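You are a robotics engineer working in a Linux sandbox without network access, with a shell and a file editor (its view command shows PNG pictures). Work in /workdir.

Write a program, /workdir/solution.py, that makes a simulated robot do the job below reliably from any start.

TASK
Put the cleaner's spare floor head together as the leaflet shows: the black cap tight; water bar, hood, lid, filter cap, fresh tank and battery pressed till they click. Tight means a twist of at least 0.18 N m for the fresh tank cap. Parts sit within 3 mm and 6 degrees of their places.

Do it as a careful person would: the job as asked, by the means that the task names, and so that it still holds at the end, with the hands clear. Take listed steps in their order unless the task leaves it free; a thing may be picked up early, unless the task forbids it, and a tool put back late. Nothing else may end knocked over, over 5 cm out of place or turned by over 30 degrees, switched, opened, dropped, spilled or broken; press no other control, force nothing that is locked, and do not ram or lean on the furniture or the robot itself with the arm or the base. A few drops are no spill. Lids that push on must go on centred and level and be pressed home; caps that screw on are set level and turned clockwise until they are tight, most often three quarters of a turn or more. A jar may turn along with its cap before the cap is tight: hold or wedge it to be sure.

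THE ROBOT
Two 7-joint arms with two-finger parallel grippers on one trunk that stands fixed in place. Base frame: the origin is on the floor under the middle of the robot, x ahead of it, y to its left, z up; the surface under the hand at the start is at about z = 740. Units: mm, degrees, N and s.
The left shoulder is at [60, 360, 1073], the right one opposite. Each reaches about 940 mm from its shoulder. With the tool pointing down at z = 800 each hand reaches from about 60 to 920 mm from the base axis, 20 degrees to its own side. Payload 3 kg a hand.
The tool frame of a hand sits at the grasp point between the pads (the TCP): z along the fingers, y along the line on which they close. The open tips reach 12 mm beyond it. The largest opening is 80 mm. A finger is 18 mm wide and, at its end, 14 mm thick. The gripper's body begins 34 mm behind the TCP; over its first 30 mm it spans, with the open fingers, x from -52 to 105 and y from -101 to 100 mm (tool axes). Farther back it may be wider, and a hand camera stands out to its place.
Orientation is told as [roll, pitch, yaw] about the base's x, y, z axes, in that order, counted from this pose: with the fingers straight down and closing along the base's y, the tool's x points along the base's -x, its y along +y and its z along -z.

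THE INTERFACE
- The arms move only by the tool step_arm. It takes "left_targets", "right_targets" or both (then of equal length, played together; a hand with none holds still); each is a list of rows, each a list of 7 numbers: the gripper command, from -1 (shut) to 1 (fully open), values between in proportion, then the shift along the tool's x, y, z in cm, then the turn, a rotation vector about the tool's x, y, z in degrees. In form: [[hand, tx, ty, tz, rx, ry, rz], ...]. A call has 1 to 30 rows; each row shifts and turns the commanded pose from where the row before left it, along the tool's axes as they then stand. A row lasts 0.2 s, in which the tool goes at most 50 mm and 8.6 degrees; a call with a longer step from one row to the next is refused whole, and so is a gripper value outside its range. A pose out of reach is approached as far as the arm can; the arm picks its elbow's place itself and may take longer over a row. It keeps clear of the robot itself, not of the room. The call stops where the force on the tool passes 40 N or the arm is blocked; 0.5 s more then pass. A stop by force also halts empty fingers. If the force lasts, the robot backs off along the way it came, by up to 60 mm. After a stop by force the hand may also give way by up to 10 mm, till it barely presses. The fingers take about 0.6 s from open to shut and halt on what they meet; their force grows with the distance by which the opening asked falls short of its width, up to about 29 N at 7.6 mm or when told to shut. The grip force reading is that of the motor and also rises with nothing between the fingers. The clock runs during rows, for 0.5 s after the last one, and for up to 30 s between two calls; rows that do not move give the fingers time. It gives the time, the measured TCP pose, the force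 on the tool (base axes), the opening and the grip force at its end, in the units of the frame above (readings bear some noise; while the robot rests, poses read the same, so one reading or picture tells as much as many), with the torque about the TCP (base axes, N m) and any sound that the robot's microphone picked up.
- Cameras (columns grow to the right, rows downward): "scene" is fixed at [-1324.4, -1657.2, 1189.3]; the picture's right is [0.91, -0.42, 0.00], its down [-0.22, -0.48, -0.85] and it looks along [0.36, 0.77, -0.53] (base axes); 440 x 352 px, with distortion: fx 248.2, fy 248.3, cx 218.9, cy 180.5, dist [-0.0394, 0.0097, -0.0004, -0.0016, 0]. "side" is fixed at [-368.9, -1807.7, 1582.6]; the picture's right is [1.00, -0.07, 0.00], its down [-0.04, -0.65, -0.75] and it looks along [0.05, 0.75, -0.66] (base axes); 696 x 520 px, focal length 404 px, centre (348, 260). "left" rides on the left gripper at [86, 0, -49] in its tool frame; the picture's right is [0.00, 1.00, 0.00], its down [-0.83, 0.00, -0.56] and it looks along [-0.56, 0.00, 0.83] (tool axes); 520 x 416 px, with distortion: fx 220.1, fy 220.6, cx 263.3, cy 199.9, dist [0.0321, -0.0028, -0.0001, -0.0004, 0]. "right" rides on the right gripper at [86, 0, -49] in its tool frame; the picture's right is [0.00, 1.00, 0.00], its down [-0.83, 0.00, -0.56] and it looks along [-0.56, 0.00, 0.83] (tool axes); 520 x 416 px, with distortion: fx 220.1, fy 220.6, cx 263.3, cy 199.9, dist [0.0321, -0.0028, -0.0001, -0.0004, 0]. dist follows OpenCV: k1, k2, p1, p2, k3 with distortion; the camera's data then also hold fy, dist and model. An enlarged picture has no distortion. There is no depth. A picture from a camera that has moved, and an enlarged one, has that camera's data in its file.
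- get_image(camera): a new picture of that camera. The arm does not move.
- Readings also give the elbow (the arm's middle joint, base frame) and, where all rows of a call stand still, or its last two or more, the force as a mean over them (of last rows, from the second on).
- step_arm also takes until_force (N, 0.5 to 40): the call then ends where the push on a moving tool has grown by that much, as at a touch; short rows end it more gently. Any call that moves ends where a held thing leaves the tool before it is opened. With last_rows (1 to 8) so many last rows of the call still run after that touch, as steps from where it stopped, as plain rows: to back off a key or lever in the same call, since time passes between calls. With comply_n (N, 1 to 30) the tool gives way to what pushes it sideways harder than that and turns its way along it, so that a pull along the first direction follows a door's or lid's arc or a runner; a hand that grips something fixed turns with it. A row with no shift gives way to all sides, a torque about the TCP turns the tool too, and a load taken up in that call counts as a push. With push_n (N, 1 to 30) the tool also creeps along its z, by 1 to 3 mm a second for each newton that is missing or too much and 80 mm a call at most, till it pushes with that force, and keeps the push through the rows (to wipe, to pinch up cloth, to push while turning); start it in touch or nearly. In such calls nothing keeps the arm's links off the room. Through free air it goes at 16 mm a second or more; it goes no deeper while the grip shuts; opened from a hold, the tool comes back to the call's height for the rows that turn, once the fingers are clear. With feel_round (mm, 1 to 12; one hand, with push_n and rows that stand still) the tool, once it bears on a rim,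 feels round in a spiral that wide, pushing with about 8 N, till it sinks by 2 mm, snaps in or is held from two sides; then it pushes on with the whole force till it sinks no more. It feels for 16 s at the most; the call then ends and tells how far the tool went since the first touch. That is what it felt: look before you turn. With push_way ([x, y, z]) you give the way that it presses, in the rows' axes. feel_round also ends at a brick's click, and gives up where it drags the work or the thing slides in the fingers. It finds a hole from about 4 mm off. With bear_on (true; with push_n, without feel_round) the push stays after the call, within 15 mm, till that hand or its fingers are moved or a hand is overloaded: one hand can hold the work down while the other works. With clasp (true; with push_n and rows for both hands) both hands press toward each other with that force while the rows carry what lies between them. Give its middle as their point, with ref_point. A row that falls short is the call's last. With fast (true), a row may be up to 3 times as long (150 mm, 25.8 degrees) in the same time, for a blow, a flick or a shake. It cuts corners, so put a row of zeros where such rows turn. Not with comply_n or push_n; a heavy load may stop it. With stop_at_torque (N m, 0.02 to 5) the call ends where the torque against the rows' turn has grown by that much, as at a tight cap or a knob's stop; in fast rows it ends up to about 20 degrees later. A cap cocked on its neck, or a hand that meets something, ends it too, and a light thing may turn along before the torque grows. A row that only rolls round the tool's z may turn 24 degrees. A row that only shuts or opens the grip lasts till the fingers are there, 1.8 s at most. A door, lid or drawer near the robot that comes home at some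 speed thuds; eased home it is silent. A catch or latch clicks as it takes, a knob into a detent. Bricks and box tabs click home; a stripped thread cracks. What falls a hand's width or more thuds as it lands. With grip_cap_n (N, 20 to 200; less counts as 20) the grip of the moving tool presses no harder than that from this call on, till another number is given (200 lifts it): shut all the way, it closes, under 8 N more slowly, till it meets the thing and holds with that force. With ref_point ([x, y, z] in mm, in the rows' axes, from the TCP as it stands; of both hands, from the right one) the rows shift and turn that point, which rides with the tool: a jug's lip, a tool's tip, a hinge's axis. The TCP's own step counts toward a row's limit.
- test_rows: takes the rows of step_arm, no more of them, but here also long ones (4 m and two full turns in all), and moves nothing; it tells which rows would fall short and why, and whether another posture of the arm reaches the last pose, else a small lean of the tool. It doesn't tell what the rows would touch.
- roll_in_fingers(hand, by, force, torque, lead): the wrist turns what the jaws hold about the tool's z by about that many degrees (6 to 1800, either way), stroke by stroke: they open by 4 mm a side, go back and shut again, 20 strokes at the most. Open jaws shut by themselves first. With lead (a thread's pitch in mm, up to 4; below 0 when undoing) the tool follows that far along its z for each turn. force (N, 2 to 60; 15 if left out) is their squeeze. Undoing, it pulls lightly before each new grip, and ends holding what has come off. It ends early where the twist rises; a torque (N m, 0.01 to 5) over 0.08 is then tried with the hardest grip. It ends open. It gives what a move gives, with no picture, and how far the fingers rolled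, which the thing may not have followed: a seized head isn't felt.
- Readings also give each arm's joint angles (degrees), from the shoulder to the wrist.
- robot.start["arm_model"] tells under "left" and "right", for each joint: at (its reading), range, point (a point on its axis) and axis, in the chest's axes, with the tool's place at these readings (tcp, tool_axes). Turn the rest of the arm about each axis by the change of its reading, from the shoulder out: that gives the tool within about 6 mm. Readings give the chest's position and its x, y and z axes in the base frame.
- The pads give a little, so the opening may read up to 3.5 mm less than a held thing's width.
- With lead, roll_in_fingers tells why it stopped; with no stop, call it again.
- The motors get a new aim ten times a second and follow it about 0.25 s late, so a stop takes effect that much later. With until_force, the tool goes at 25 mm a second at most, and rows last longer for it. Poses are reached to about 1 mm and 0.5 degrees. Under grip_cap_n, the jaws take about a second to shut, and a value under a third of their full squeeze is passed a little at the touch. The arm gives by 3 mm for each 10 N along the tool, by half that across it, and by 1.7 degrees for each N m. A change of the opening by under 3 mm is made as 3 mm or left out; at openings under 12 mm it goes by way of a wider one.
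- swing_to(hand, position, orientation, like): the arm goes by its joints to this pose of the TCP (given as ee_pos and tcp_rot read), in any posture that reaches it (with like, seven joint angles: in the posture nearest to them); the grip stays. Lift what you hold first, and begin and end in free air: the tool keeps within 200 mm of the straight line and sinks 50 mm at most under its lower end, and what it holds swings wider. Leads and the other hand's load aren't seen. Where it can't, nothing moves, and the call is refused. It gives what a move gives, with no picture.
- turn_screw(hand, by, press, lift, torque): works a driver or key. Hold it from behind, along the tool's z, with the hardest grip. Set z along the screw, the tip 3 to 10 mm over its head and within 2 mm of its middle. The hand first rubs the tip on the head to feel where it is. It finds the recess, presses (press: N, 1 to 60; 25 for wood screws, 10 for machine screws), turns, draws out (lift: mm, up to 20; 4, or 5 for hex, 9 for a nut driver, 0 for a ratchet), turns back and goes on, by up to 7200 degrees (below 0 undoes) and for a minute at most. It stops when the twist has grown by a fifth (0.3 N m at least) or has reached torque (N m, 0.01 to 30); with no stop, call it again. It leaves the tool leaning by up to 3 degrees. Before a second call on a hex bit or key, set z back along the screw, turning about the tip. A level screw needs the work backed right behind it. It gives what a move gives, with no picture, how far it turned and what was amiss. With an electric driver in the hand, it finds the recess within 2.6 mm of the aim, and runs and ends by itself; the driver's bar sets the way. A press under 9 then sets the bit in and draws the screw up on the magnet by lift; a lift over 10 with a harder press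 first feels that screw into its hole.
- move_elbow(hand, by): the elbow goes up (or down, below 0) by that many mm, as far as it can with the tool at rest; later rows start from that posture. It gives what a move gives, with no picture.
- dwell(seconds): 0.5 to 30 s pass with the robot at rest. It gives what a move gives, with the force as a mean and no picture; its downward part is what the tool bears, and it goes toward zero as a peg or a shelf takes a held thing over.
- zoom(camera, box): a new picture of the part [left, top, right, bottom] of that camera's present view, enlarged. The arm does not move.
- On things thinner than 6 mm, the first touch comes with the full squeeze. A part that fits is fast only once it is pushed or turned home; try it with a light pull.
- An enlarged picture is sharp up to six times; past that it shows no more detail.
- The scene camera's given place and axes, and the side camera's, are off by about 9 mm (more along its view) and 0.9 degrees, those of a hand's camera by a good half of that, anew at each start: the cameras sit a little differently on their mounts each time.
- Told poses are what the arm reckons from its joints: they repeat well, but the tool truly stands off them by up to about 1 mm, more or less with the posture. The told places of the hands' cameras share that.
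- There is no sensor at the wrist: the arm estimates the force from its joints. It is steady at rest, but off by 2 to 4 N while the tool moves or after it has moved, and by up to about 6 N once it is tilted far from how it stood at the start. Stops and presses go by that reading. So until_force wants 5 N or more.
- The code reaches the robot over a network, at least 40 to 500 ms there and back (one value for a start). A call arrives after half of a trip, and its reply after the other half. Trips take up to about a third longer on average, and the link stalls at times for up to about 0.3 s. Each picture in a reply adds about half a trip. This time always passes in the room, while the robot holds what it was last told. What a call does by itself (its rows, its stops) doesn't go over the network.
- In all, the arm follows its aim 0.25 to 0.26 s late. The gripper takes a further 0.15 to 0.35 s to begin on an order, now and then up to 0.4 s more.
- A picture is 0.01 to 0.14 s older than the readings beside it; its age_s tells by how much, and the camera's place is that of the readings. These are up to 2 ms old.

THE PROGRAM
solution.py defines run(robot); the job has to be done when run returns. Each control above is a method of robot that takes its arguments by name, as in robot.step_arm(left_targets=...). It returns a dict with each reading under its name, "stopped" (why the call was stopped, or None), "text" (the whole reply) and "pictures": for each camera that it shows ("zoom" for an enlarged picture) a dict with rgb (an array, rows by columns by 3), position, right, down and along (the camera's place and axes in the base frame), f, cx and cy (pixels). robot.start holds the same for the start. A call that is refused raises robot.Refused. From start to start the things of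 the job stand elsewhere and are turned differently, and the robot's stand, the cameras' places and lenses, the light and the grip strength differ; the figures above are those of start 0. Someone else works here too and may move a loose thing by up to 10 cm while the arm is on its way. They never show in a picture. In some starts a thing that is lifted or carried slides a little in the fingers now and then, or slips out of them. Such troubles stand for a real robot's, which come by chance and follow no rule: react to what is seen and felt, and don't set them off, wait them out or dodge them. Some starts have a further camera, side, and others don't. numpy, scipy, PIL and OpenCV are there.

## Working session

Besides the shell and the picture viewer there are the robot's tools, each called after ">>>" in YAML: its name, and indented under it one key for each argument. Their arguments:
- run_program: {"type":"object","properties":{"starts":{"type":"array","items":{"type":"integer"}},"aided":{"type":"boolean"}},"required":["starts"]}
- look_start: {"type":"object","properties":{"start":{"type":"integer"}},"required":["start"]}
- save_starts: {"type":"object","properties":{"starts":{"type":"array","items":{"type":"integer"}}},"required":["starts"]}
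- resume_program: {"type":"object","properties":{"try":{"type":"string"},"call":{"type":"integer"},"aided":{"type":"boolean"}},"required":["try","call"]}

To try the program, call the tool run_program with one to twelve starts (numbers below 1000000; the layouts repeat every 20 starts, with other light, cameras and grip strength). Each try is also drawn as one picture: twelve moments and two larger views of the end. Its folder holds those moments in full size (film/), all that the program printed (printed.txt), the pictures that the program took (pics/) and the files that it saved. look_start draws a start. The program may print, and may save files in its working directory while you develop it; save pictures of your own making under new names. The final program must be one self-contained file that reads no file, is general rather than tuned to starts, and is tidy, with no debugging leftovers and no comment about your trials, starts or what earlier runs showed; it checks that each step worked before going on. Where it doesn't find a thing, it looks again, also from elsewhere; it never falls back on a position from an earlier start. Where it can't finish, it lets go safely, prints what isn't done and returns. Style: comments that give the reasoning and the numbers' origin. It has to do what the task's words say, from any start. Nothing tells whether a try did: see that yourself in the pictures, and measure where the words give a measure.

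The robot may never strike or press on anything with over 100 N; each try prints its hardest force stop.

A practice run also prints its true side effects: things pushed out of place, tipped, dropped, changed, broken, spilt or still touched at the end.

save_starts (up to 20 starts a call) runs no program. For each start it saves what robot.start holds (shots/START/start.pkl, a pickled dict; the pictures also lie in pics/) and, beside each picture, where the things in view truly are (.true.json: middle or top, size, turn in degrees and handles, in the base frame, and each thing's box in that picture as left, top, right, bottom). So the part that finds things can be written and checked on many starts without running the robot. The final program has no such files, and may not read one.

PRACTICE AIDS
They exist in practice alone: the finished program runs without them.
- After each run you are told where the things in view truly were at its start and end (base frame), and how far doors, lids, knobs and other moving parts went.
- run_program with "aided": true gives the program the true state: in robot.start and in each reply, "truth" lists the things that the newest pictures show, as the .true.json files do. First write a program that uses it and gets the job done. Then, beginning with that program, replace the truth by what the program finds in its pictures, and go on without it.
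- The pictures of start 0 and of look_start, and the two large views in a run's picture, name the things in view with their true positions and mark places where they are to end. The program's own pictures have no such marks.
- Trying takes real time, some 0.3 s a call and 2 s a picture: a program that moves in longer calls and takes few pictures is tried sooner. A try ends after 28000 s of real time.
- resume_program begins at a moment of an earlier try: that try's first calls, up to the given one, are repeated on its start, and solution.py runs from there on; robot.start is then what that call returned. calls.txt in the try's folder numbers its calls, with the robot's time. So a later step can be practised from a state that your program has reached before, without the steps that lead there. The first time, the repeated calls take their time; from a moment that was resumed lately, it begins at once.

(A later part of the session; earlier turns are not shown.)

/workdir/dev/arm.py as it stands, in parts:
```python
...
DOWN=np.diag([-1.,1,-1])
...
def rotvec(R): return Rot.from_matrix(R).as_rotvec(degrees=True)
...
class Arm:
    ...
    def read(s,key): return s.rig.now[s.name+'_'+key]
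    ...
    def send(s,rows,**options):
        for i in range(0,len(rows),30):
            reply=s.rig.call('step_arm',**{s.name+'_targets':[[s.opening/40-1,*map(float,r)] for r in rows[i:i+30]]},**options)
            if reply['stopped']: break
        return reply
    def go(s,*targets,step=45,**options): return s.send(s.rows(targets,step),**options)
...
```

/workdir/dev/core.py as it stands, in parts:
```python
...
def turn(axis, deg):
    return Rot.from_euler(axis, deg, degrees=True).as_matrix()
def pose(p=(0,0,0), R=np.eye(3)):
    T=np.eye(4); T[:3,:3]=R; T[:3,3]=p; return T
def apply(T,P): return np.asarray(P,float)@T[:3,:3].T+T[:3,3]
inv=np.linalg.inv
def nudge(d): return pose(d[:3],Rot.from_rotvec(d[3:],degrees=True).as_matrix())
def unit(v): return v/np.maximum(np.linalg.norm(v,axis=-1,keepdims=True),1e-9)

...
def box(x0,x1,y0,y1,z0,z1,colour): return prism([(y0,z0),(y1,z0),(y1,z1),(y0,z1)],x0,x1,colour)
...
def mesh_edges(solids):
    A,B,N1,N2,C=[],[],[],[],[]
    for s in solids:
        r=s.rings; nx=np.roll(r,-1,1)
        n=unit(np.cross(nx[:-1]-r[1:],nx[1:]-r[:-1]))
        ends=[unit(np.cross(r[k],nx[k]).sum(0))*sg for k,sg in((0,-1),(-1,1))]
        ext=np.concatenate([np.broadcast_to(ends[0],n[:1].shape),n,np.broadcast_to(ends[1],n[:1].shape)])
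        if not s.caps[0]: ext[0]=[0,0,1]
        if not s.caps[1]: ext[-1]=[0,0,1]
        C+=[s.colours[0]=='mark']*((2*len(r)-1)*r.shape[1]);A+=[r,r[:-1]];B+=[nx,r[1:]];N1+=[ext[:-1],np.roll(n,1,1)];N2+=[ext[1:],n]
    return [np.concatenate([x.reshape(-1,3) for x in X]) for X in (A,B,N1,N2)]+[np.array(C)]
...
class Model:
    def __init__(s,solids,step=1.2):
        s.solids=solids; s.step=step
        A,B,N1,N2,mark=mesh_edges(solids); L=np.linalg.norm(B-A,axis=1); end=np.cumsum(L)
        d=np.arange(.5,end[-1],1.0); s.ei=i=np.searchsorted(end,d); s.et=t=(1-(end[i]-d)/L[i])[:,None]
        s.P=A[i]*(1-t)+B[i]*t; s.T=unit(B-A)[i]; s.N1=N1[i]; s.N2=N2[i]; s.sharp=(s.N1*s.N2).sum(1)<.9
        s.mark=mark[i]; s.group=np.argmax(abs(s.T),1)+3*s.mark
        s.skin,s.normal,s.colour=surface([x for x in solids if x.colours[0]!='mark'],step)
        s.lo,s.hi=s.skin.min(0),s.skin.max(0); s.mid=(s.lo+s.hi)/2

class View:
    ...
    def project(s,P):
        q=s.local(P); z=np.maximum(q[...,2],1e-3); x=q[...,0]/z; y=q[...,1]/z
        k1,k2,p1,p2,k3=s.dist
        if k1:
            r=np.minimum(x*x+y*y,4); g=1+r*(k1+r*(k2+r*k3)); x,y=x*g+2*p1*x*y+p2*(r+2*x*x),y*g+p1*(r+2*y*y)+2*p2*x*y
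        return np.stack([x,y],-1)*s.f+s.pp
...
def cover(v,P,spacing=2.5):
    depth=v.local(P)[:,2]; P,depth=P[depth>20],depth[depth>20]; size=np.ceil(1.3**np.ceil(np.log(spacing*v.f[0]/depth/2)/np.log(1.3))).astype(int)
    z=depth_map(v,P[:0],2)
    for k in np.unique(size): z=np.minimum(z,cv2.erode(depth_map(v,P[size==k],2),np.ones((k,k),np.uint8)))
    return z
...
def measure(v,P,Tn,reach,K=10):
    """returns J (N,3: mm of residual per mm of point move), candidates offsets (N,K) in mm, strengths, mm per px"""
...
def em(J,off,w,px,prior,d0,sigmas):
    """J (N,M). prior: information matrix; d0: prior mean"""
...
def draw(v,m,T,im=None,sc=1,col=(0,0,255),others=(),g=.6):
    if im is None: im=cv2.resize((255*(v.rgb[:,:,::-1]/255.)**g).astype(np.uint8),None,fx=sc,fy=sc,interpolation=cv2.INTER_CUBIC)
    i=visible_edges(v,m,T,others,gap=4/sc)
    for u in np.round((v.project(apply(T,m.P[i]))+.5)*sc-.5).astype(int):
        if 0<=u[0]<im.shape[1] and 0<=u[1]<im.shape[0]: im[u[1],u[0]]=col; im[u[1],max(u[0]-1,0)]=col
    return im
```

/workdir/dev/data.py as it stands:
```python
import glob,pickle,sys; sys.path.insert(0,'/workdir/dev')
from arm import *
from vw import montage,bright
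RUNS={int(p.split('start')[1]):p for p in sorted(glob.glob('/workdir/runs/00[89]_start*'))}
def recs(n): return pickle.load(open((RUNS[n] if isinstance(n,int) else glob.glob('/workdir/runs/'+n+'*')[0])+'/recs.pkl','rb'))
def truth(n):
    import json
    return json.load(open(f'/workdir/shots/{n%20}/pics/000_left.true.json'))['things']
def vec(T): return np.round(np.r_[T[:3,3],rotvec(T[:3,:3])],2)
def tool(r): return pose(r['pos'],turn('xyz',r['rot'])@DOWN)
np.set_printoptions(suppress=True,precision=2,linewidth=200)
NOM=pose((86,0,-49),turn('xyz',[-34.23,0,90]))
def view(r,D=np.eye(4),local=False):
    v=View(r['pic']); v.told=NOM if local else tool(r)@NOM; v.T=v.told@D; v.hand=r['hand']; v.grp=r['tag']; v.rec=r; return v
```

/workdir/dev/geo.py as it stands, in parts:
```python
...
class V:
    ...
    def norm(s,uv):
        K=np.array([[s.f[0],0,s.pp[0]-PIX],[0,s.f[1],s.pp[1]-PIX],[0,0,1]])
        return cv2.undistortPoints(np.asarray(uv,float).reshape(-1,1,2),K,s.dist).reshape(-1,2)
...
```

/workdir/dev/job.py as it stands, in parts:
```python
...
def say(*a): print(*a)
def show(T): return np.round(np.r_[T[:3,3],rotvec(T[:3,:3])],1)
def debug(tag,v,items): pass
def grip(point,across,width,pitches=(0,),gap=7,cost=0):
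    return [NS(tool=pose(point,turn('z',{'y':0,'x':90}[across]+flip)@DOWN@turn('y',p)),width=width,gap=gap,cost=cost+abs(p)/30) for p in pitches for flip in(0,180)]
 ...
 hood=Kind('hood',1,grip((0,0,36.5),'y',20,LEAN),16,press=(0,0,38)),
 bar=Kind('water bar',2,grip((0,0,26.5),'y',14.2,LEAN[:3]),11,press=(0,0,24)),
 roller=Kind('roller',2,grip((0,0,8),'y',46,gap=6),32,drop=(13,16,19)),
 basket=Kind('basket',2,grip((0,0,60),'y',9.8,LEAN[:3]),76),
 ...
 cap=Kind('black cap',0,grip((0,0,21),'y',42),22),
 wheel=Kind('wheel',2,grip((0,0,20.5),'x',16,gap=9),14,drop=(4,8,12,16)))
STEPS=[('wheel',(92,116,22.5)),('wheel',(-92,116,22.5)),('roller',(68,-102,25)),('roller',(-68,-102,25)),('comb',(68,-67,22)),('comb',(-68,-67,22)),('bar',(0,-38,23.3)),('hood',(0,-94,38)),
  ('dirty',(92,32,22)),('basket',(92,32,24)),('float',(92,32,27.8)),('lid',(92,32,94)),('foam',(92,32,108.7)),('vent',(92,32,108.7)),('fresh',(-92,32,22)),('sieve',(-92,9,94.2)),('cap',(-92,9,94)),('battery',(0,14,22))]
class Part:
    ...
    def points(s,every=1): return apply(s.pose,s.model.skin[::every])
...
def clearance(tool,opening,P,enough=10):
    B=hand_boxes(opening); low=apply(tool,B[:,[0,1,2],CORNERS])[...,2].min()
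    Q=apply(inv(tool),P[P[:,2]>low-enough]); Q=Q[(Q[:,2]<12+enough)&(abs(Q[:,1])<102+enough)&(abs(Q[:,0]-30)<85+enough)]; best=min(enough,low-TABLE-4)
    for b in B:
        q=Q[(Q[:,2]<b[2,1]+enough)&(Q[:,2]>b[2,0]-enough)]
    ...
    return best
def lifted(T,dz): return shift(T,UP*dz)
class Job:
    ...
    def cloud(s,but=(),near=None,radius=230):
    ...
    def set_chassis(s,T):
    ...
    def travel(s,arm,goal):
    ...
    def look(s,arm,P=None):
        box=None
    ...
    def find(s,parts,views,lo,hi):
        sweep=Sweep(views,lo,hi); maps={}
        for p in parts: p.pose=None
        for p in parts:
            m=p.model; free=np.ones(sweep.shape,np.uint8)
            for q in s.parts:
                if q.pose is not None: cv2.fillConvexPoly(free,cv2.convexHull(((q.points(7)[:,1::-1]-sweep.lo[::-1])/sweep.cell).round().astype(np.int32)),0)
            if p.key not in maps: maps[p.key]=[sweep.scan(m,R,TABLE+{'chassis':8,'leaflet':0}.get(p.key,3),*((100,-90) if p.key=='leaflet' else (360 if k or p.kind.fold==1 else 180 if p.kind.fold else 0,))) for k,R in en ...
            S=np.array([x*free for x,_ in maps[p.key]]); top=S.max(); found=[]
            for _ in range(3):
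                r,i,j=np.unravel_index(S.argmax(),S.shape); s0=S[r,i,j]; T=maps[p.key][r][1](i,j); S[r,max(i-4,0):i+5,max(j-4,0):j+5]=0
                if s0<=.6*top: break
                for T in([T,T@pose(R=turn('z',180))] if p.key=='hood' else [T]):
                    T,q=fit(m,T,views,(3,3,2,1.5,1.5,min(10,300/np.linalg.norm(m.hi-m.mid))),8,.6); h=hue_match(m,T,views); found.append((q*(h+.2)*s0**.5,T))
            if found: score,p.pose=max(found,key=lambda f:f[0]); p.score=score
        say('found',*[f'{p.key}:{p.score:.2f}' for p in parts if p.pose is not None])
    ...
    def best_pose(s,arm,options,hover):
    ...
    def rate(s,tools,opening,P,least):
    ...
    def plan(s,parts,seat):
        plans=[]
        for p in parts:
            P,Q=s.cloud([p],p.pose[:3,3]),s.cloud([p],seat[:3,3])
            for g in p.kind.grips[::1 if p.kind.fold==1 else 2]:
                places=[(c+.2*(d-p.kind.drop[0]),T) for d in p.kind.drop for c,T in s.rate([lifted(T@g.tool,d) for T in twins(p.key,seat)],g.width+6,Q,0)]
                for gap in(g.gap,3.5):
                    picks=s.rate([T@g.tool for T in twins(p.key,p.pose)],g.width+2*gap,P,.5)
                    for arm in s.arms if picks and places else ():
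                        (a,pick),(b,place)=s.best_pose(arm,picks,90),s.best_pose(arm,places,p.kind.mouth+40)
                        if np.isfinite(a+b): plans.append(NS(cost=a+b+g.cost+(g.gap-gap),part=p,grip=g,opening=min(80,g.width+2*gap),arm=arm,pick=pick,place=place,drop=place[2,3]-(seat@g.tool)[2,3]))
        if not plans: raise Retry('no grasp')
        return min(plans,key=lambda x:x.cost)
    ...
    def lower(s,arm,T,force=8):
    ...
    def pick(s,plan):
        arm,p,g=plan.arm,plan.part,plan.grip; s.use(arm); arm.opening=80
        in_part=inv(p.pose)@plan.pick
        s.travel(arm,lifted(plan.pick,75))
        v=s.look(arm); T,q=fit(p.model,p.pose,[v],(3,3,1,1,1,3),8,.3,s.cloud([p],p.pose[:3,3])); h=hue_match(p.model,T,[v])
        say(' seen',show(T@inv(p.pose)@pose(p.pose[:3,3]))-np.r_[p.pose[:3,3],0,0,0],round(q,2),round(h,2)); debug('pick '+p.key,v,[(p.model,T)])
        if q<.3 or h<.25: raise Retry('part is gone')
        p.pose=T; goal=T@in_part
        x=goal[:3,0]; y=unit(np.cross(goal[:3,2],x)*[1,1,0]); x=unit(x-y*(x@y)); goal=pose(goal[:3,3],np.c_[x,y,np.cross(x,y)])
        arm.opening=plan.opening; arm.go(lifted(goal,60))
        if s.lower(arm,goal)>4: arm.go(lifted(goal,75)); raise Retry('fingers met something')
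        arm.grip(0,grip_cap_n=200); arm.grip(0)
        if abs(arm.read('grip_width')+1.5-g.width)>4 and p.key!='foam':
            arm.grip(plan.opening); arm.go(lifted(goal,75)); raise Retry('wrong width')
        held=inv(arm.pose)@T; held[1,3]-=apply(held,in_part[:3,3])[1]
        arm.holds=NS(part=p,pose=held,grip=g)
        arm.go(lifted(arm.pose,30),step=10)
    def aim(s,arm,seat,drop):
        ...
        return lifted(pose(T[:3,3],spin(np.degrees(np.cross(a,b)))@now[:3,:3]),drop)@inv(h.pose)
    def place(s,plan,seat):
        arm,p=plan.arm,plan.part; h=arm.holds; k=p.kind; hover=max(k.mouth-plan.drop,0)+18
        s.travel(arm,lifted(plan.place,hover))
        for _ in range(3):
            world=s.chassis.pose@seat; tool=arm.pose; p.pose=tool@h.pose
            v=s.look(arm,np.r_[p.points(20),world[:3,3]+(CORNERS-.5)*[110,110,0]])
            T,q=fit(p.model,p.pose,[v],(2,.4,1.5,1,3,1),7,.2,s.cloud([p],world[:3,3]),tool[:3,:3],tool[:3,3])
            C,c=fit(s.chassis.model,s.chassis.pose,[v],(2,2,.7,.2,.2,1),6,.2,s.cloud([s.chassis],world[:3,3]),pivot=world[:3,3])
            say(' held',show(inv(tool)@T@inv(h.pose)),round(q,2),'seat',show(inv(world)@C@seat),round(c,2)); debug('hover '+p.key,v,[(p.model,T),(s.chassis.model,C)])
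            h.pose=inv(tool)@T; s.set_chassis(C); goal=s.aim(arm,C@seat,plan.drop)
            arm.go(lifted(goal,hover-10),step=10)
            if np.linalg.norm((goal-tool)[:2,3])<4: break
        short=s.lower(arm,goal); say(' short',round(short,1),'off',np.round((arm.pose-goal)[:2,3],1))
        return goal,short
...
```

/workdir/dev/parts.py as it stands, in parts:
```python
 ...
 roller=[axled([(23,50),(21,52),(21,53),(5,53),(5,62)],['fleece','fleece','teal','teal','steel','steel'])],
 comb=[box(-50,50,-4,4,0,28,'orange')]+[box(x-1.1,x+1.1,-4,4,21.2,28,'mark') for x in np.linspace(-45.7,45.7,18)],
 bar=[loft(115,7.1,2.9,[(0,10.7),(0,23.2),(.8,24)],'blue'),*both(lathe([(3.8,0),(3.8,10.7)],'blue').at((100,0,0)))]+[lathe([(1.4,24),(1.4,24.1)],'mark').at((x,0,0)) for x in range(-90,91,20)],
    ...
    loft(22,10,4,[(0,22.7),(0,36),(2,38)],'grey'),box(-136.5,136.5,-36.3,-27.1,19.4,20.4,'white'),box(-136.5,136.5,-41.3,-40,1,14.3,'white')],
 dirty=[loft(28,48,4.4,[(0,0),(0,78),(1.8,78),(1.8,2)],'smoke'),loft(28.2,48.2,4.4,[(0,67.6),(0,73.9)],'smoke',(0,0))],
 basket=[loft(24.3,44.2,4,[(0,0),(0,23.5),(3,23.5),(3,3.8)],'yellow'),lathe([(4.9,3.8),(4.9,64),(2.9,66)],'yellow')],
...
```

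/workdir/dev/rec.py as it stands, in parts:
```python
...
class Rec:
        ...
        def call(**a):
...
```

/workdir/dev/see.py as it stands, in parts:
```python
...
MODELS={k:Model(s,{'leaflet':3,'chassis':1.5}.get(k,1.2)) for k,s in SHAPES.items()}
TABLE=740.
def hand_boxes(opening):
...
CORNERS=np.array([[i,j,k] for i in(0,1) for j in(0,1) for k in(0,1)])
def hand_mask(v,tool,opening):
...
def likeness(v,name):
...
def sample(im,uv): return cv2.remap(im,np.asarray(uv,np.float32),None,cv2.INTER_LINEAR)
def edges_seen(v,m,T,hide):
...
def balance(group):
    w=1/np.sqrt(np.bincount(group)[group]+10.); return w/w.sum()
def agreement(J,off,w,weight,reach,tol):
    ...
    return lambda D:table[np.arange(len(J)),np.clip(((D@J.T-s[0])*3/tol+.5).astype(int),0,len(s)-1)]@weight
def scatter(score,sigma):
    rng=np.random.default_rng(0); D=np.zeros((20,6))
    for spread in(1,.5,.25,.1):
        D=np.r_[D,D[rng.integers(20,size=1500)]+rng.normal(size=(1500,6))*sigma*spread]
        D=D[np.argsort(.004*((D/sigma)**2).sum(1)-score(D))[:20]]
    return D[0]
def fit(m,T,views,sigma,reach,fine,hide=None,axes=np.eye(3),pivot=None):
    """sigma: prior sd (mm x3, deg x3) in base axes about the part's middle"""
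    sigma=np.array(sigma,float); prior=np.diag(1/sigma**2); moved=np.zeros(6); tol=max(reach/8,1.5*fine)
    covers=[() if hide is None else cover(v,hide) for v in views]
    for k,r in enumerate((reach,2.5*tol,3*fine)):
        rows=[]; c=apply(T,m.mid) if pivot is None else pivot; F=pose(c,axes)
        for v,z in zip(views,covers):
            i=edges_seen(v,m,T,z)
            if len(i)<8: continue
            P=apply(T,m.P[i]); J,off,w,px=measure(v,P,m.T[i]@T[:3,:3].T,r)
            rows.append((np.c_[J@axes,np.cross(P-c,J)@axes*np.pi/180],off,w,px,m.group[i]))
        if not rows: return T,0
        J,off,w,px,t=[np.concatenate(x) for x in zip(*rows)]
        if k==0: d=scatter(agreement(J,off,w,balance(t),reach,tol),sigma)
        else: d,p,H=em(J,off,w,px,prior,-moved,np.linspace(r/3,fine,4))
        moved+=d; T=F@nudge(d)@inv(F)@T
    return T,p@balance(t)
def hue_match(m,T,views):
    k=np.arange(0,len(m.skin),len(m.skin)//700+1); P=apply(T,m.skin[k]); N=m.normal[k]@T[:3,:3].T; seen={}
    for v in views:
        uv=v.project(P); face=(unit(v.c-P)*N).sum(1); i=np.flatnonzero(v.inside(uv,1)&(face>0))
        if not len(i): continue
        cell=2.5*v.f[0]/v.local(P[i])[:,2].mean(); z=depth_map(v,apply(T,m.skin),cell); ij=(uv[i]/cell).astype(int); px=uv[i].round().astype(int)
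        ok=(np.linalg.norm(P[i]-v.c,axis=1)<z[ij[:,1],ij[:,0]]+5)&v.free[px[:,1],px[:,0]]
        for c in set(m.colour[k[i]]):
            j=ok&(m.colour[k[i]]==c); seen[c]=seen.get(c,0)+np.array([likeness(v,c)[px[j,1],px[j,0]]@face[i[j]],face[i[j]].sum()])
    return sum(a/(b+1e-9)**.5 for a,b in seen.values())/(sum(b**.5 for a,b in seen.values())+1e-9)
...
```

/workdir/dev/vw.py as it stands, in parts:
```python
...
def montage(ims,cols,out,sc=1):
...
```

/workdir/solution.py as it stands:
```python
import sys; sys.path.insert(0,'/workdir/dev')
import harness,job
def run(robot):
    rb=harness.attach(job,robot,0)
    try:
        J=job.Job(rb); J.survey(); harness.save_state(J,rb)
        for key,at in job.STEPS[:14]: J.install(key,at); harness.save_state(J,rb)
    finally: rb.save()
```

View /workdir/dev/t.png

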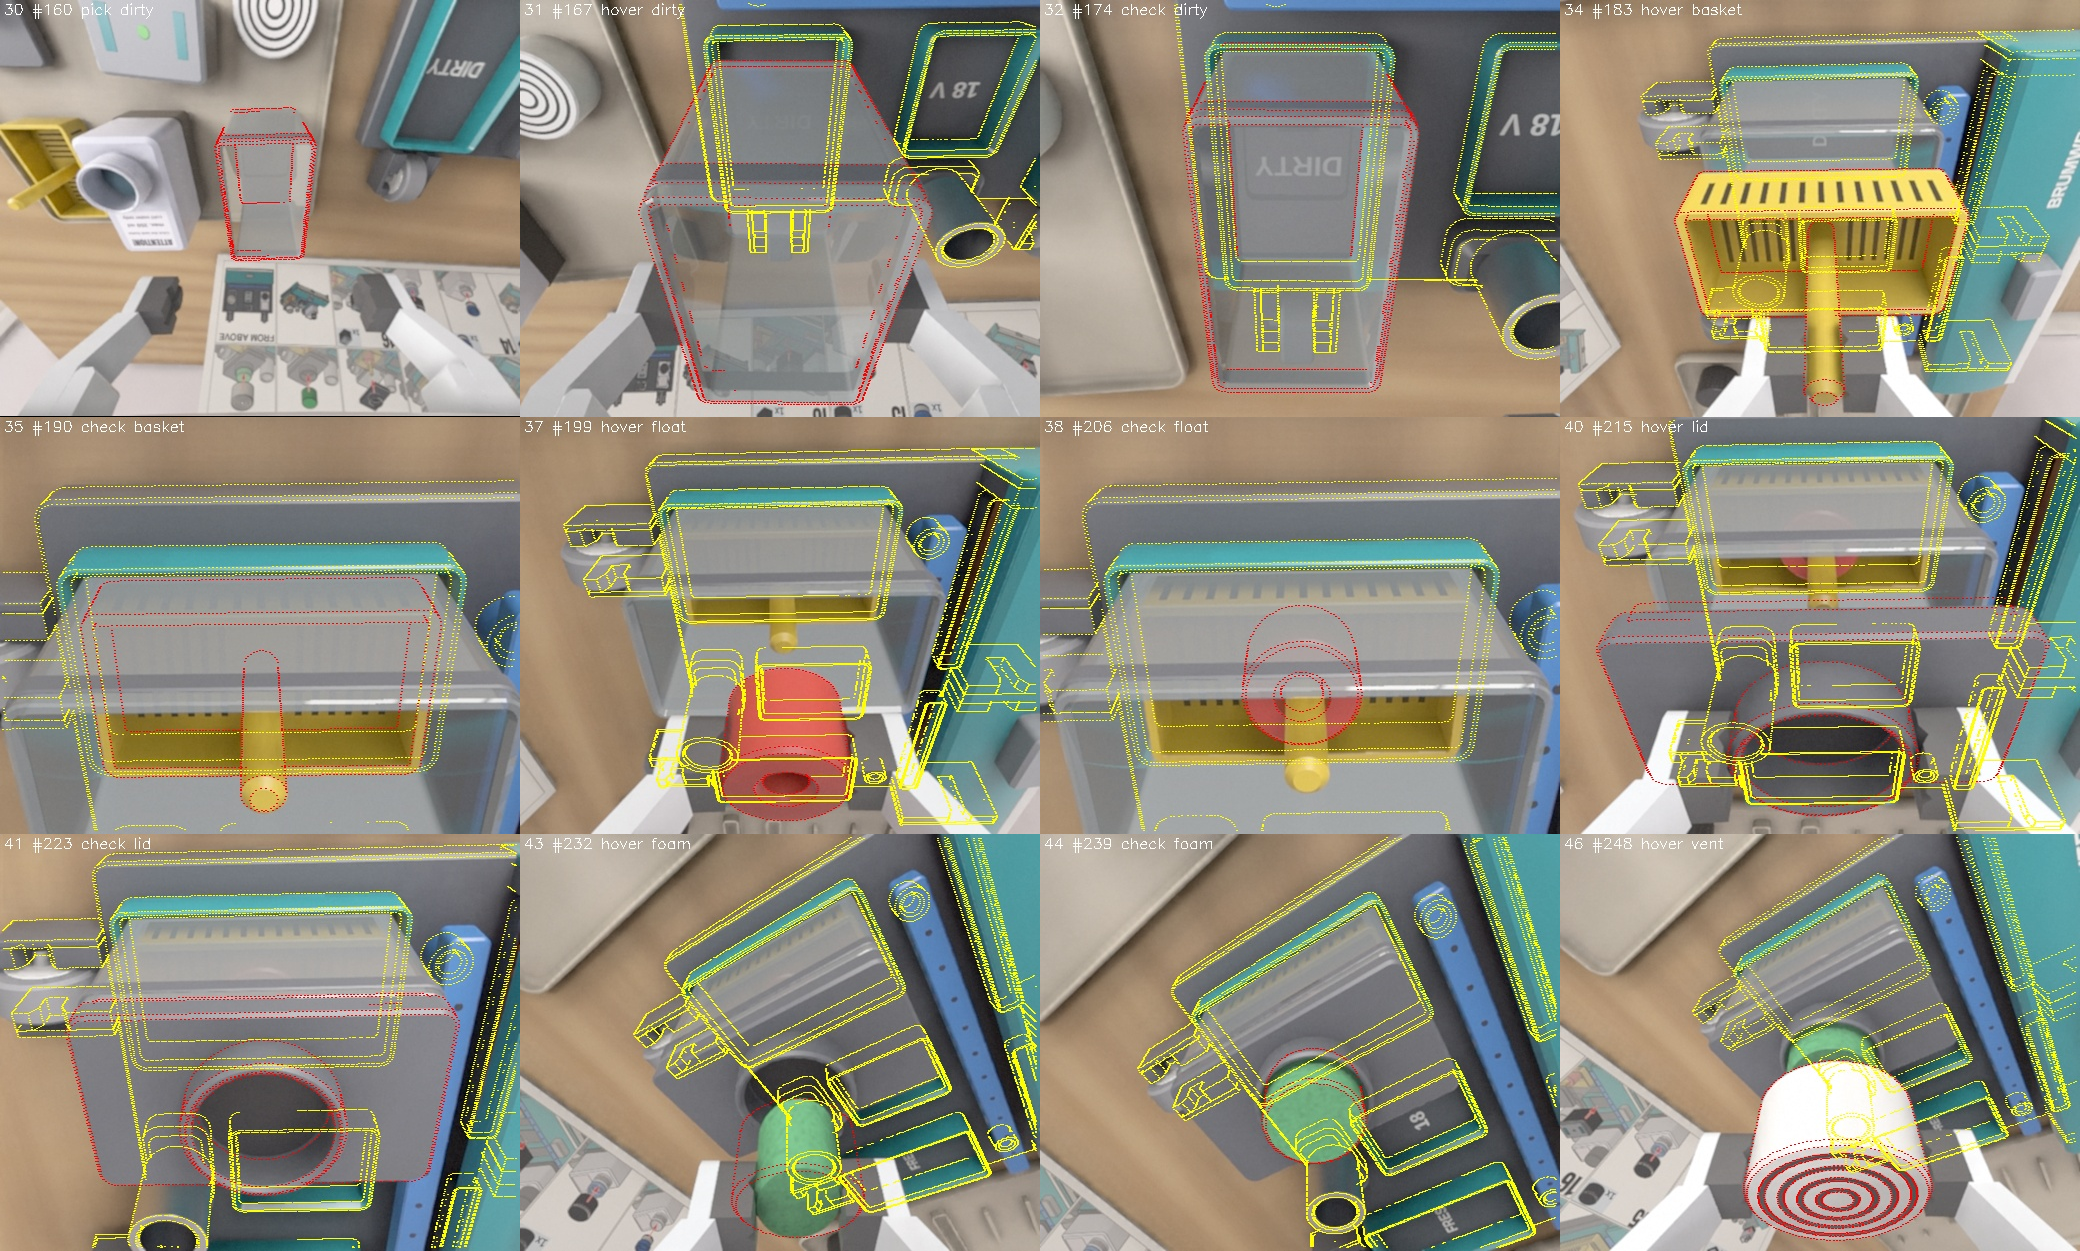

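```bash
cd /workdir; python3 - <<'EOF'
s=open('dev/see.py').read()
a=s.index("def fit("); b=s.index("def hue_match")
s=s[:a]+'''def fit(items,views,sigma,reach,fine,hide=None,axes=np.eye(3),pivot=None):
    """items: (model, pose) pairs that move as one. sigma: prior sd (mm x3, deg x3). Returns the move and the share of edges met."""
    first,T=items[0]; pivot=apply(T,first.mid) if pivot is None else pivot; F=pose(pivot,axes)
    sigma=np.array(sigma,float); prior=np.diag(1/np.r_[sigma,.25/np.linalg.norm(first.hi-first.mid)]**2); moved=np.zeros(7); tol=max(reach/8,1.5*fine); G=np.eye(4)
    covers=[() if hide is None else cover(v,hide) for v in views]
    for k,r in enumerate((reach,2.5*tol,3*fine)):
        rows=[]
        for v,z in zip(views,covers):
            for m,T in items:
                T=G@T; i=edges_seen(v,m,T,z)
                if len(i)<8: continue
                P=apply(T,m.P[i]); J,off,w,px=measure(v,P,m.T[i]@T[:3,:3].T,r); w*=colour_cue(v,m,T,i,J,off,px)
                rows.append((np.c_[J@axes,np.cross(P-pivot,J)@axes*np.pi/180,((P-apply(T,m.mid))*J).sum(1)],off,w,px,m.group[i]))
        if not rows: return G,0
        J,off,w,px,t=[np.concatenate(x) for x in zip(*rows)]
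        if k==0: d=scatter(agreement(J[:,:6],off,w,balance(t),reach,tol),sigma)
        else: d,p,H=em(J,off,w,px,prior,-moved,np.linspace(r/3,fine,4))
        moved[:6]+=d[:6]; G=F@nudge(d[:6])@inv(F)@G
    return G,p@balance(t)
def colour_cue(v,m,T,i,J,off,px):
    if m.bold is None: return 1
    e=apply(inv(T),v.c)-m.P[i]; rim=(((m.N1[i]*e).sum(1)>0)!=((m.N2[i]*e).sum(1)>0))&(m.edge_colour[i]==m.bold)
    P=apply(T,m.P[i])[:,None]; n=unit(J)[:,None]; out=np.sign((((m.N1[i]+m.N2[i])@T[:3,:3].T)*J).sum(1))[:,None]; gap=np.maximum(2.5*px,1)[:,None]
    inside,outside=[sample(likeness(v,m.bold),v.project(P+n*(off+side*out*gap)[...,None])) for side in(-1,1)]
    return np.where(rim[:,None],np.clip(.5+inside-outside,.3,1),1)
'''+s[b:]
s=s.replace("TABLE=740.","""for m in MODELS.values(): m.bold=m.solids[0].colours[-1] if m.solids[0].colours[-1] in('orange','red','green','blue','yellow') else None
TABLE=740.""")
open('dev/see.py','w').write(s)
s=open('dev/core.py').read()
s=s.replace("C+=[s.colours[0]=='mark']*((2*len(r)-1)*r.shape[1]);","C+=list(np.repeat(s.colours[1:]+s.colours[1:-1],r.shape[1]));")
s=s.replace("s.mark=mark[i];","s.edge_colour=mark[i]; s.mark=s.edge_colour=='mark';")
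open('dev/core.py','w').write(s)
s=open('dev/parts.py').read()
s=s.replace("+[box(x-1.1,x+1.1,-4,4,21.2,28,'mark') for x in np.linspace(-45.7,45.7,18)]","").replace("(1.8,78),(1.8,2)]","(1.8,78),(1.8,4)]")
open('dev/parts.py','w').write(s)
EOF
cat > dev/t.py <<'EOF'
from data import *
from see import *
R=[r for r in recs('012') if 'fits' in r]
ims=[]; rng=np.random.default_rng(1)
for r in R:
    tag,VT,items=r['fits'][0]
    if 'comb' not in tag: continue
    v=View(r['pic']); v.T=VT; hand_mask(v,tool(r),r['w']); k,T=items[0]; m=MODELS[k]; out=[]
    for j in range(8):
        T0=T@nudge(rng.normal(size=6)*[3,.3,.5,.2,1,.3]*(j>0))
        G,q=fit([(m,T0)],[v],(3,1,1,1,2,1),8,.2,axes=T[:3,:3]); out.append(np.r_[vec(inv(T)@G@T0)[[0,2,4]],q])
        if j==0: ims.append(draw(v,m,G@T0,sc=2)[:832,320:720])
    print(tag,np.round(out,1).tolist())
montage(ims,6,'dev/t.png',.8)
EOF
python3 dev/t.py
```

```text
pick comb [[-4.7, 0.7, -0.8, 0.5], [-4.6, 0.8, -0.8, 0.5], [-4.8, 0.5, -0.8, 0.5], [-4.6, 0.3, 1.4, 0.5], [-5.1, 0.4, -0.6, 0.5], [2.1, 0.6, 1.2, 0.5], [-4.6, 0.8, -1.1, 0.5], [-4.7, 0.7, -0.8, 0.5]]
hover comb [[-4.0, 0.6, -2.8, 0.7], [-3.5, 0.1, -3.5, 0.7], [-5.2, -0.4, -0.7, 0.7], [-5.3, -0.5, -0.6, 0.7], [-5.1, -0.4, -0.8, 0.7], [-3.7, 0.0, -3.5, 0.7], [0.8, -0.4, -0.5, 0.5], [1.2, -0.2, -0.6, 0.5]]
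check comb [[-0.6, 0.6, 1.0, 0.7], [-0.8, 0.9, 1.0, 0.7], [8.8, 0.6, -0.6, 0.8], [-0.3, 0.2, 0.7, 0.7], [8.5, -0.1, 1.6, 0.7], [-2.3, 0.7, -2.5, 0.8], [-0.6, 0.6, 0.9, 0.7], [-0.3, 0.1, 0.7, 0.7]]
pick comb [[-4.8, 0.7, -0.4, 0.6], [2.2, -0.2, -0.5, 0.5], [-5.6, -0.4, 0.2, 0.6], [-4.8, 0.6, 1.2, 0.5], [-5.0, 0.6, -0.4, 0.6], [-5.4, 0.2, -0.0, 0.6], [1.4, 0.2, 1.0, 0.5], [-5.3, -0.0, -0.2, 0.6]]
hover comb [[-4.9, -0.2, -0.8, 0.7], [-3.6, 1.3, -2.5, 0.7], [-4.0, -0.2, -3.4, 0.7], [-4.8, -0.1, -0.8, 0.7], [-4.5, -0.1, -1.9, 0.7], [-3.9, -0.1, -3.4, 0.7], [-5.0, -0.2, -0.8, 0.7], [-3.8, -0.2, -1.5, 0.7]]
check comb [[0.9, 0.2, 2.6, 0.7], [-6.0, -0.0, 0.9, 0.7], [0.5, 0.1, 1.4, 0.7], [0.9, -0.7, 0.3, 0.7], [1.0, 0.0, 2.4, 0.7], [1.0, -0.7, 1.1, 0.7], [1.4, -0.6, 2.2, 0.7], [1.2, -0.3, 2.3, 0.7]]
```

View /workdir/dev/t.png

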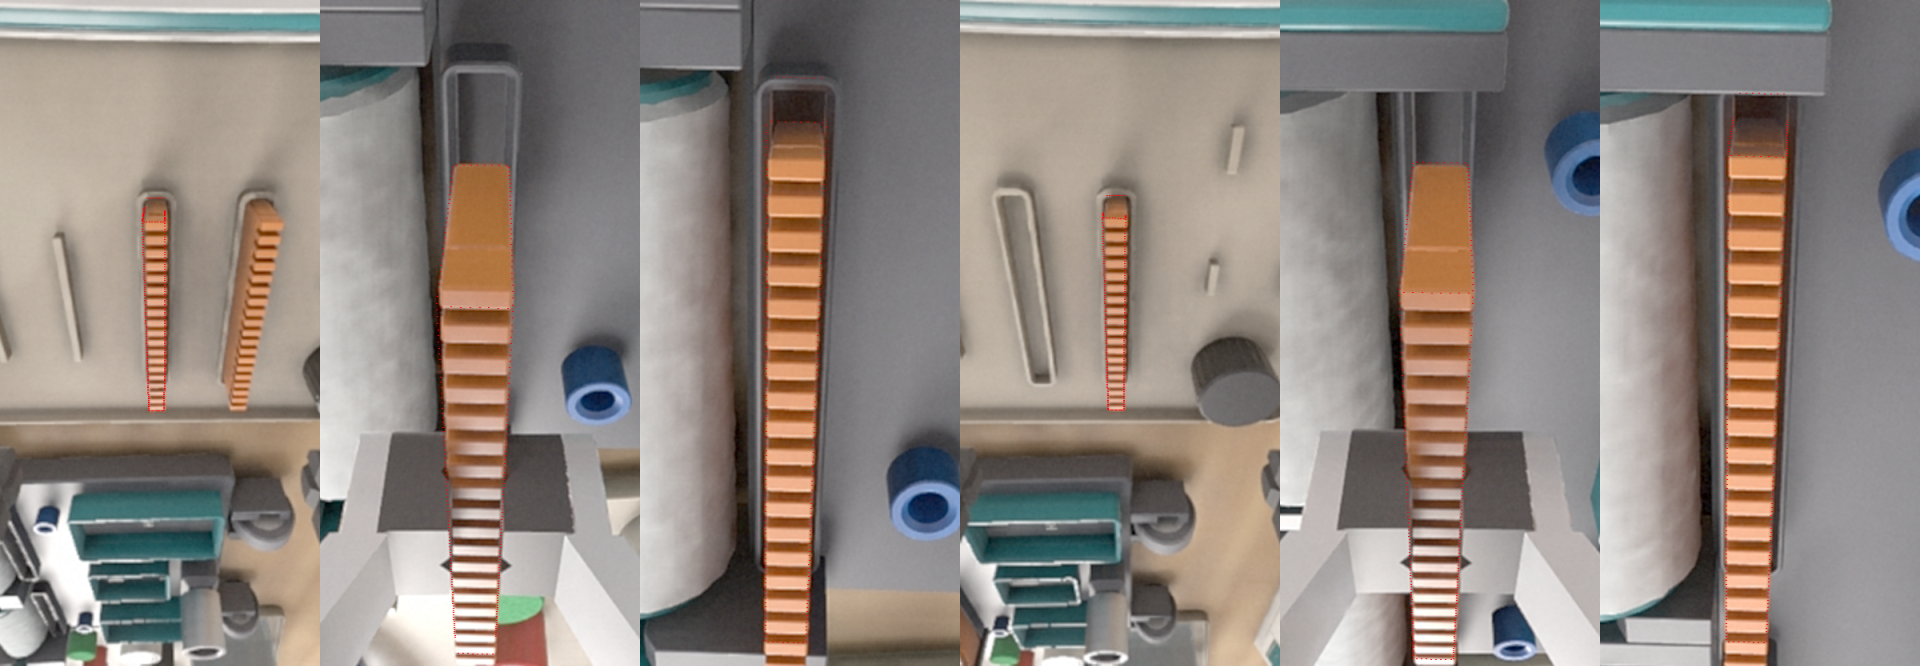

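```bash
cd /workdir; python3 - <<'EOF'
s=open('dev/see.py').read()
s=s.replace("J,off,w,px=measure(v,P,m.T[i]@T[:3,:3].T,r); w*=colour_cue(v,m,T,i,J,off,px)","J,off,w,px=measure(v,P,m.T[i]@T[:3,:3].T,r)\n                e=apply(inv(T),v.c)-m.P[i]; rim=(((m.N1[i]*e).sum(1)>0)!=((m.N2[i]*e).sum(1)>0))&~m.mark[i]; w*=colour_cue(v,m,T,i,J,off,px,rim)").replace("off,w,px,m.group[i]))","off,w,px,m.group[i]+6*rim))")
s=s.replace("def colour_cue(v,m,T,i,J,off,px):","def colour_cue(v,m,T,i,J,off,px,rim):").replace("    e=apply(inv(T),v.c)-m.P[i]; rim=(((m.N1[i]*e).sum(1)>0)!=((m.N2[i]*e).sum(1)>0))&(m.edge_colour[i]==m.bold)\n","    rim=rim&(m.edge_colour[i]==m.bold)\n")
s=s.replace("np.clip(.5+inside-outside,.3,1)","np.clip(.25+1.5*(inside-outside),.2,1)").replace("w=1/np.sqrt(np.bincount(group)[group]+10.)","w=(np.bincount(group)[group]+3.)**-.75")
open('dev/see.py','w').write(s)
s=open('dev/parts.py').read()
s=s.replace("comb=[box(-50,50,-4,4,0,28,'orange')]","comb=[box(-50,50,-4,4,0,28,'orange')]+[box(x-1.1,x+1.1,-4,4,20,28,'mark') for x in np.linspace(-45.7,45.7,18)]")
open('dev/parts.py','w').write(s)
s=open('dev/t.py').read()
s=s.replace("T0=T@nudge(","T0=T@pose((-5.4*('check' not in tag),0,0))@nudge(")
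open('dev/t.py','w').write(s)
EOF
python3 dev/t.py
```

```text
pick comb [[-4.4, 0.7, -0.9, 0.5], [-4.5, 0.7, -0.9, 0.5], [-4.7, 0.4, -0.8, 0.5], [-4.7, 0.5, -0.8, 0.5], [-9.7, 0.6, -1.0, 0.5], [3.8, 0.8, -0.8, 0.5], [-4.4, 0.7, -1.0, 0.5], [-4.6, 0.6, -0.8, 0.5]]
hover comb [[-5.4, -0.0, 0.0, 0.7], [-3.9, 0.9, -2.5, 0.6], [-5.5, -0.0, 0.0, 0.7], [-5.6, -0.1, 0.0, 0.7], [-5.4, -0.0, 0.0, 0.7], [-4.0, 0.5, -2.8, 0.6], [-5.4, 0.0, 0.0, 0.7], [-5.3, 0.1, -0.0, 0.7]]
check comb [[-1.1, 1.1, 1.1, 0.6], [-2.5, 1.2, -1.7, 0.6], [7.1, 0.4, -2.8, 0.7], [-1.0, 1.0, 1.0, 0.6], [7.2, 0.7, 4.3, 0.6], [-6.4, 1.0, 1.1, 0.6], [-1.0, 1.2, 0.9, 0.6], [-0.9, 0.9, 1.0, 0.6]]
pick comb [[-4.5, 0.8, -0.8, 0.6], [-4.7, 0.5, -0.7, 0.6], [-5.3, -0.1, -0.3, 0.6], [-4.6, 0.8, -0.6, 0.6], [-4.6, 0.6, -0.7, 0.6], [-5.0, 0.2, -0.5, 0.6], [-4.8, 0.5, -0.6, 0.6], [-5.0, 0.2, -0.6, 0.6]]
hover comb [[-5.2, 0.1, -0.1, 0.7], [-3.7, 0.8, -2.8, 0.6], [-5.4, -0.0, -0.0, 0.7], [-5.1, 0.1, -0.1, 0.7], [-5.3, 0.0, -0.1, 0.7], [-5.3, 0.0, -0.1, 0.7], [-5.3, 0.0, -0.0, 0.7], [-5.3, 0.0, -0.0, 0.7]]
check comb [[2.5, 2.1, -0.3, 0.6], [-6.7, 0.8, 1.6, 0.6], [2.4, 2.3, -0.3, 0.6], [3.0, 1.7, -0.7, 0.6], [-0.1, 1.2, 3.4, 0.6], [-6.3, -0.0, 1.4, 0.6], [0.4, 0.6, 3.2, 0.6], [0.1, 1.0, 3.4, 0.6]]
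```

View /workdir/dev/t.png

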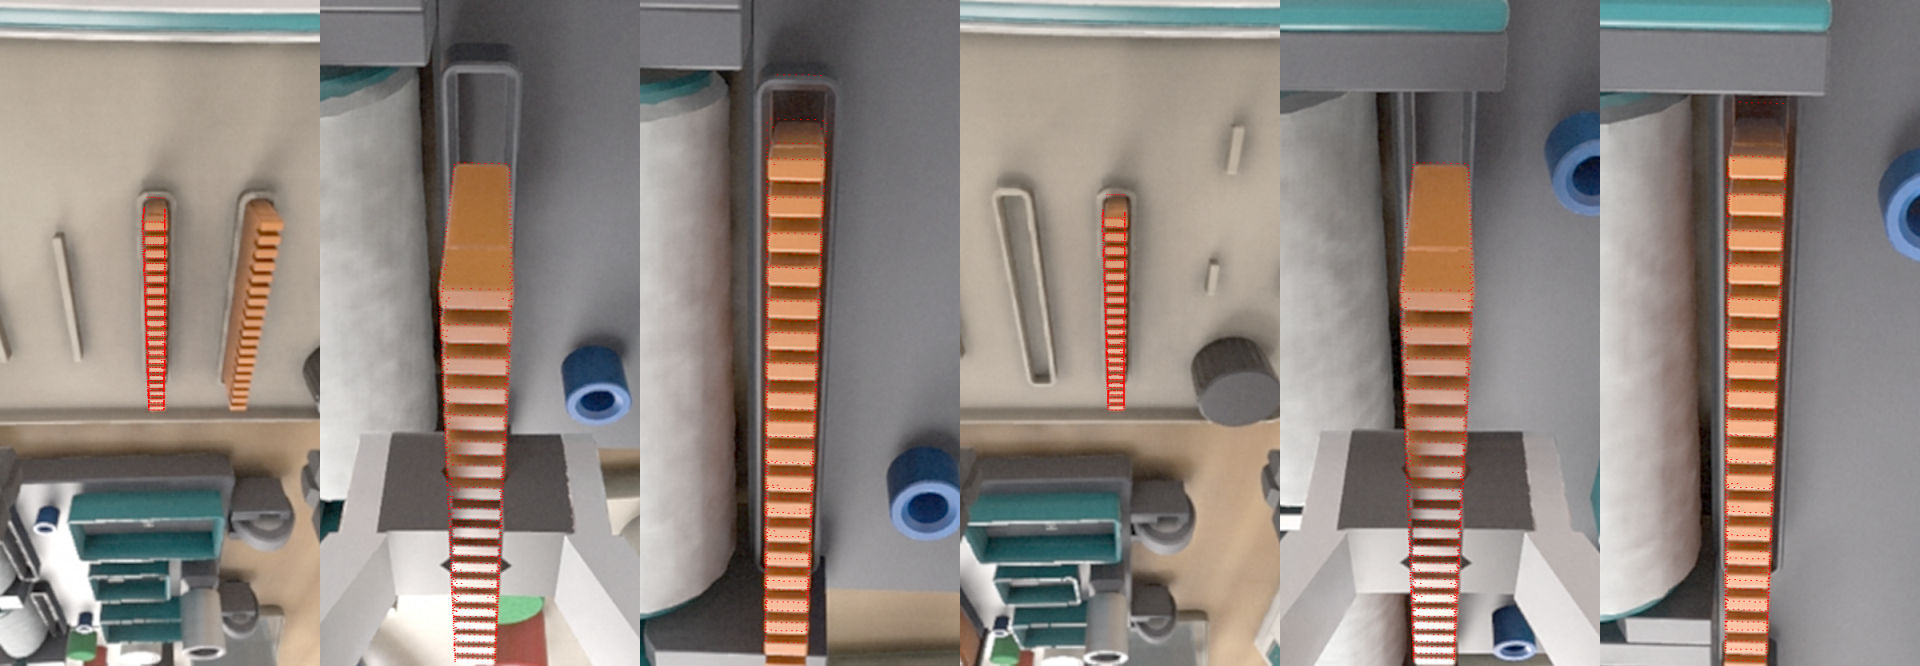

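```bash
cd /workdir; python3 - <<'EOF'
s=open('dev/see.py').read()
a=s.index("def scatter("); b=s.index("def fit(")
s=s[:a]+'''def scatter(agree,sigma):
    rng=np.random.default_rng(0); score=lambda D:agree(D)-.004*((D/sigma)**2).sum(-1)
    D=rng.normal(size=(3000,6))*sigma*rng.uniform(.2,1.5,(3000,1)); D=D[np.argsort(-score(D))[:24]]
    for spread in(.4,.25,.15,.08):
        tries=D[:,None]+rng.normal(size=(24,60,6))*sigma*spread*np.linspace(0,1.5,60)[:,None]
        D=tries[np.arange(24),score(tries).argmax(1)]
    return D[score(D).argmax()]
'''+s[b:]
open('dev/see.py','w').write(s)
s=open('dev/job.py').read()
s=s.replace("T,q=fit(m,T,views,(3,3,2,1.5,1.5,min(10,300/np.linalg.norm(m.hi-m.mid))),8,.6);","G,q=fit([(m,T)],views,(3,3,2,1.5,1.5,min(10,300/np.linalg.norm(m.hi-m.mid))),8,.6); T=G@T;")
s=s.replace("T,q=fit(p.model,p.pose,[v],(3,3,1,1,1,3),8,.3,s.cloud([p],p.pose[:3,3]));","G,q=fit([(p.model,p.pose)],[v],(3,3,1,1,1,3),8,.3,s.cloud([p],p.pose[:3,3])); T=G@p.pose;")
s=s.replace("arm.grip(0,grip_cap_n=200); arm.grip(0)","arm.grip(g.width-4 if p.key=='foam' else 0); arm.grip(arm.opening)")
a=s.index("    def place("); 
s=s[:a]+'''    def refit(s,v,around,but=()):
        built=[p for p in s.parts if (p is s.chassis or p.seat is not None) and p not in but]
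        G,q=fit([(p.model,p.pose) for p in built],[v],(2,2,.7,.2,.2,1),6,.2,s.cloud((),around),pivot=around)
        s.set_chassis(G@s.chassis.pose); debug('assembly',v,[(p.model,p.pose) for p in built]); return G,q
    def place(s,plan,seat):
        arm,p=plan.arm,plan.part; h=arm.holds; k=p.kind; hover=max(k.mouth-plan.drop,0)+18
        s.travel(arm,lifted(plan.place,hover))
        for _ in range(3):
            world=s.chassis.pose@seat; tool=arm.pose; p.pose=tool@h.pose
            v=s.look(arm,np.r_[p.points(20),world[:3,3]+(CORNERS-.5)*[110,110,0]])
            G,q=fit([(p.model,p.pose)],[v],(2,.4,1.5,1,3,1),7,.2,s.cloud([p],world[:3,3]),tool[:3,:3],tool[:3,3]); T=p.pose=G@p.pose
            debug('hover '+p.key,v,[(p.model,T)]); G,c=s.refit(v,world[:3,3]); C=s.chassis.pose
            say(' held',show(inv(tool)@T@inv(h.pose)),round(q,2),'seat',show(inv(world)@C@seat),round(c,2))
            h.pose=inv(tool)@T; goal=s.aim(arm,C@seat,plan.drop)
            arm.go(lifted(goal,hover-13),step=10)
            if np.linalg.norm((goal-tool)[:2,3])<4: break
        arm.go(lifted(goal,hover-15))
        short=s.lower(arm,goal); say(' short',round(short,1),'off',np.round((arm.pose-goal)[:2,3],1))
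        return goal,short
    def release(s,arm):
        h=arm.holds; arm.grip(h.grip.width+7); arm.grip(h.grip.width+7); arm.holds=None
    def check(s,arm,p,seat):
        arm.opening=80; world=s.chassis.pose@seat; p.pose=world; m=p.model; top=apply(world,[0,0,m.hi[2]]); P=s.cloud((),top)
        long=0 if m.hi[0]>m.hi[1]+1 else 90
        yaws=[long+90,long-90] if p.kind.fold and p.key!='wheel' else range(0,360,30)
        options=[(np.linalg.norm(rotvec(R@arm.pose[:3,:3].T))/100,pose(top+UP*75,R)) for a in yaws for R in[world[:3,:3]@turn('z',a)@DOWN]]
        T=s.best_pose(arm,[o for o in options if clearance(o[1],80,P)>5],0)[1]
        s.travel(arm,T if T is not None else lifted(arm.pose,25))
        v=s.look(arm,np.r_[p.points(20),world[:3,3]+(CORNERS-.5)*[110,110,0]])
        G,c=s.refit(v,world[:3,3]); world=p.pose=s.chassis.pose@seat
        G,q=fit([(m,world)],[v],(.5,.5,3,2,2,2),8,.2,s.cloud([p],world[:3,3])); T=G@world
        say(' check',show(inv(world)@T),round(q,2),'chassis',round(c,2)); debug('check '+p.key,v,[(m,T)])
        p.seat=seat
    def press(s,arm,p,seat):
        world=s.chassis.pose@seat; p.pose=world; spot=apply(world,p.kind.press); P=s.cloud([p],spot)
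        tools=[pose(spot,turn('z',a)@DOWN@turn('y',b))@pose((0,0,-12)) for a in range(0,360,10) for b in(0,)]
        T=s.best_pose(arm,s.rate(tools,0,P,0),40)[1]; say(' press clear',clearance(T,0,P))
        arm.opening=0; s.travel(arm,lifted(T,20)); arm.grip(0); say(' touch',s.lower(arm,lifted(T,-3))-3)
        arm.send([[0]*6]*10,push_n=28); say(' pressed',round(arm.pose[2,3]-T[2,3],1)); arm.go(lifted(arm.pose,30),step=10)
    def install(s,key,at):
        seat=pose(at); plan=s.plan([p for p in s.parts if p.key==key and p.seat is None],s.chassis.pose@seat); arm,p=plan.arm,plan.part
        say(key,arm.name,'cost',round(plan.cost,1),'pick',plan.pick[:3,3].round(),'open',plan.opening,'drop',round(plan.drop,1),'clear',round(clearance(plan.pick,plan.opening,s.cloud([p])),1),round(clearance(plan.place,plan.grip.width+6,s.cloud([p])),1))
        s.pick(plan); goal,short=s.place(plan,seat)
        if p.kind.press and plan.drop<1:
            arm.send([[0]*6]*10,push_n=28); say(' pressed',round(arm.pose[2,3]-goal[2,3],1))
        if key=='cap':
            for _ in range(2): r=s.rig.call('roll_in_fingers',hand=arm.name,by=720,force=25,torque=.35,lead=3); say(r['text'][-900:],arm.read('torque'))
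        s.release(arm); arm.go(lifted(arm.pose,45),step=10)
        if p.kind.press and plan.drop>=1: s.press(arm,p,seat)
        s.check(arm,p,seat)
'''
s=s.replace("(0,-38,23.3)","(0,-38,24)").replace("('basket',(92,32,24)),('float',(92,32,27.8))","('basket',(92,32,26)),('float',(92,32,29.8))").replace("(92,32,108.7)),('vent',(92,32,108.7))","(92,32,109)),('vent',(92,32,109.5))")
s=s.replace("drop=(4,8,12,16)","drop=(4,7,10,13,16)").replace("drop=(13,16,19)","drop=(13,15,17)").replace("c+.2*(d-p.kind.drop[0])","c+.3*(d-p.kind.drop[0])")
s=s.replace("grip((0,0,26.5),'y',14.2","grip((0,0,27.5),'y',14.2")
open('dev/job.py','w').write(s)
s=open('solution.py').read()
s=s.replace("STEPS[:14]","STEPS")
open('solution.py','w').write(s)
EOF
```

```text
(no output)
```

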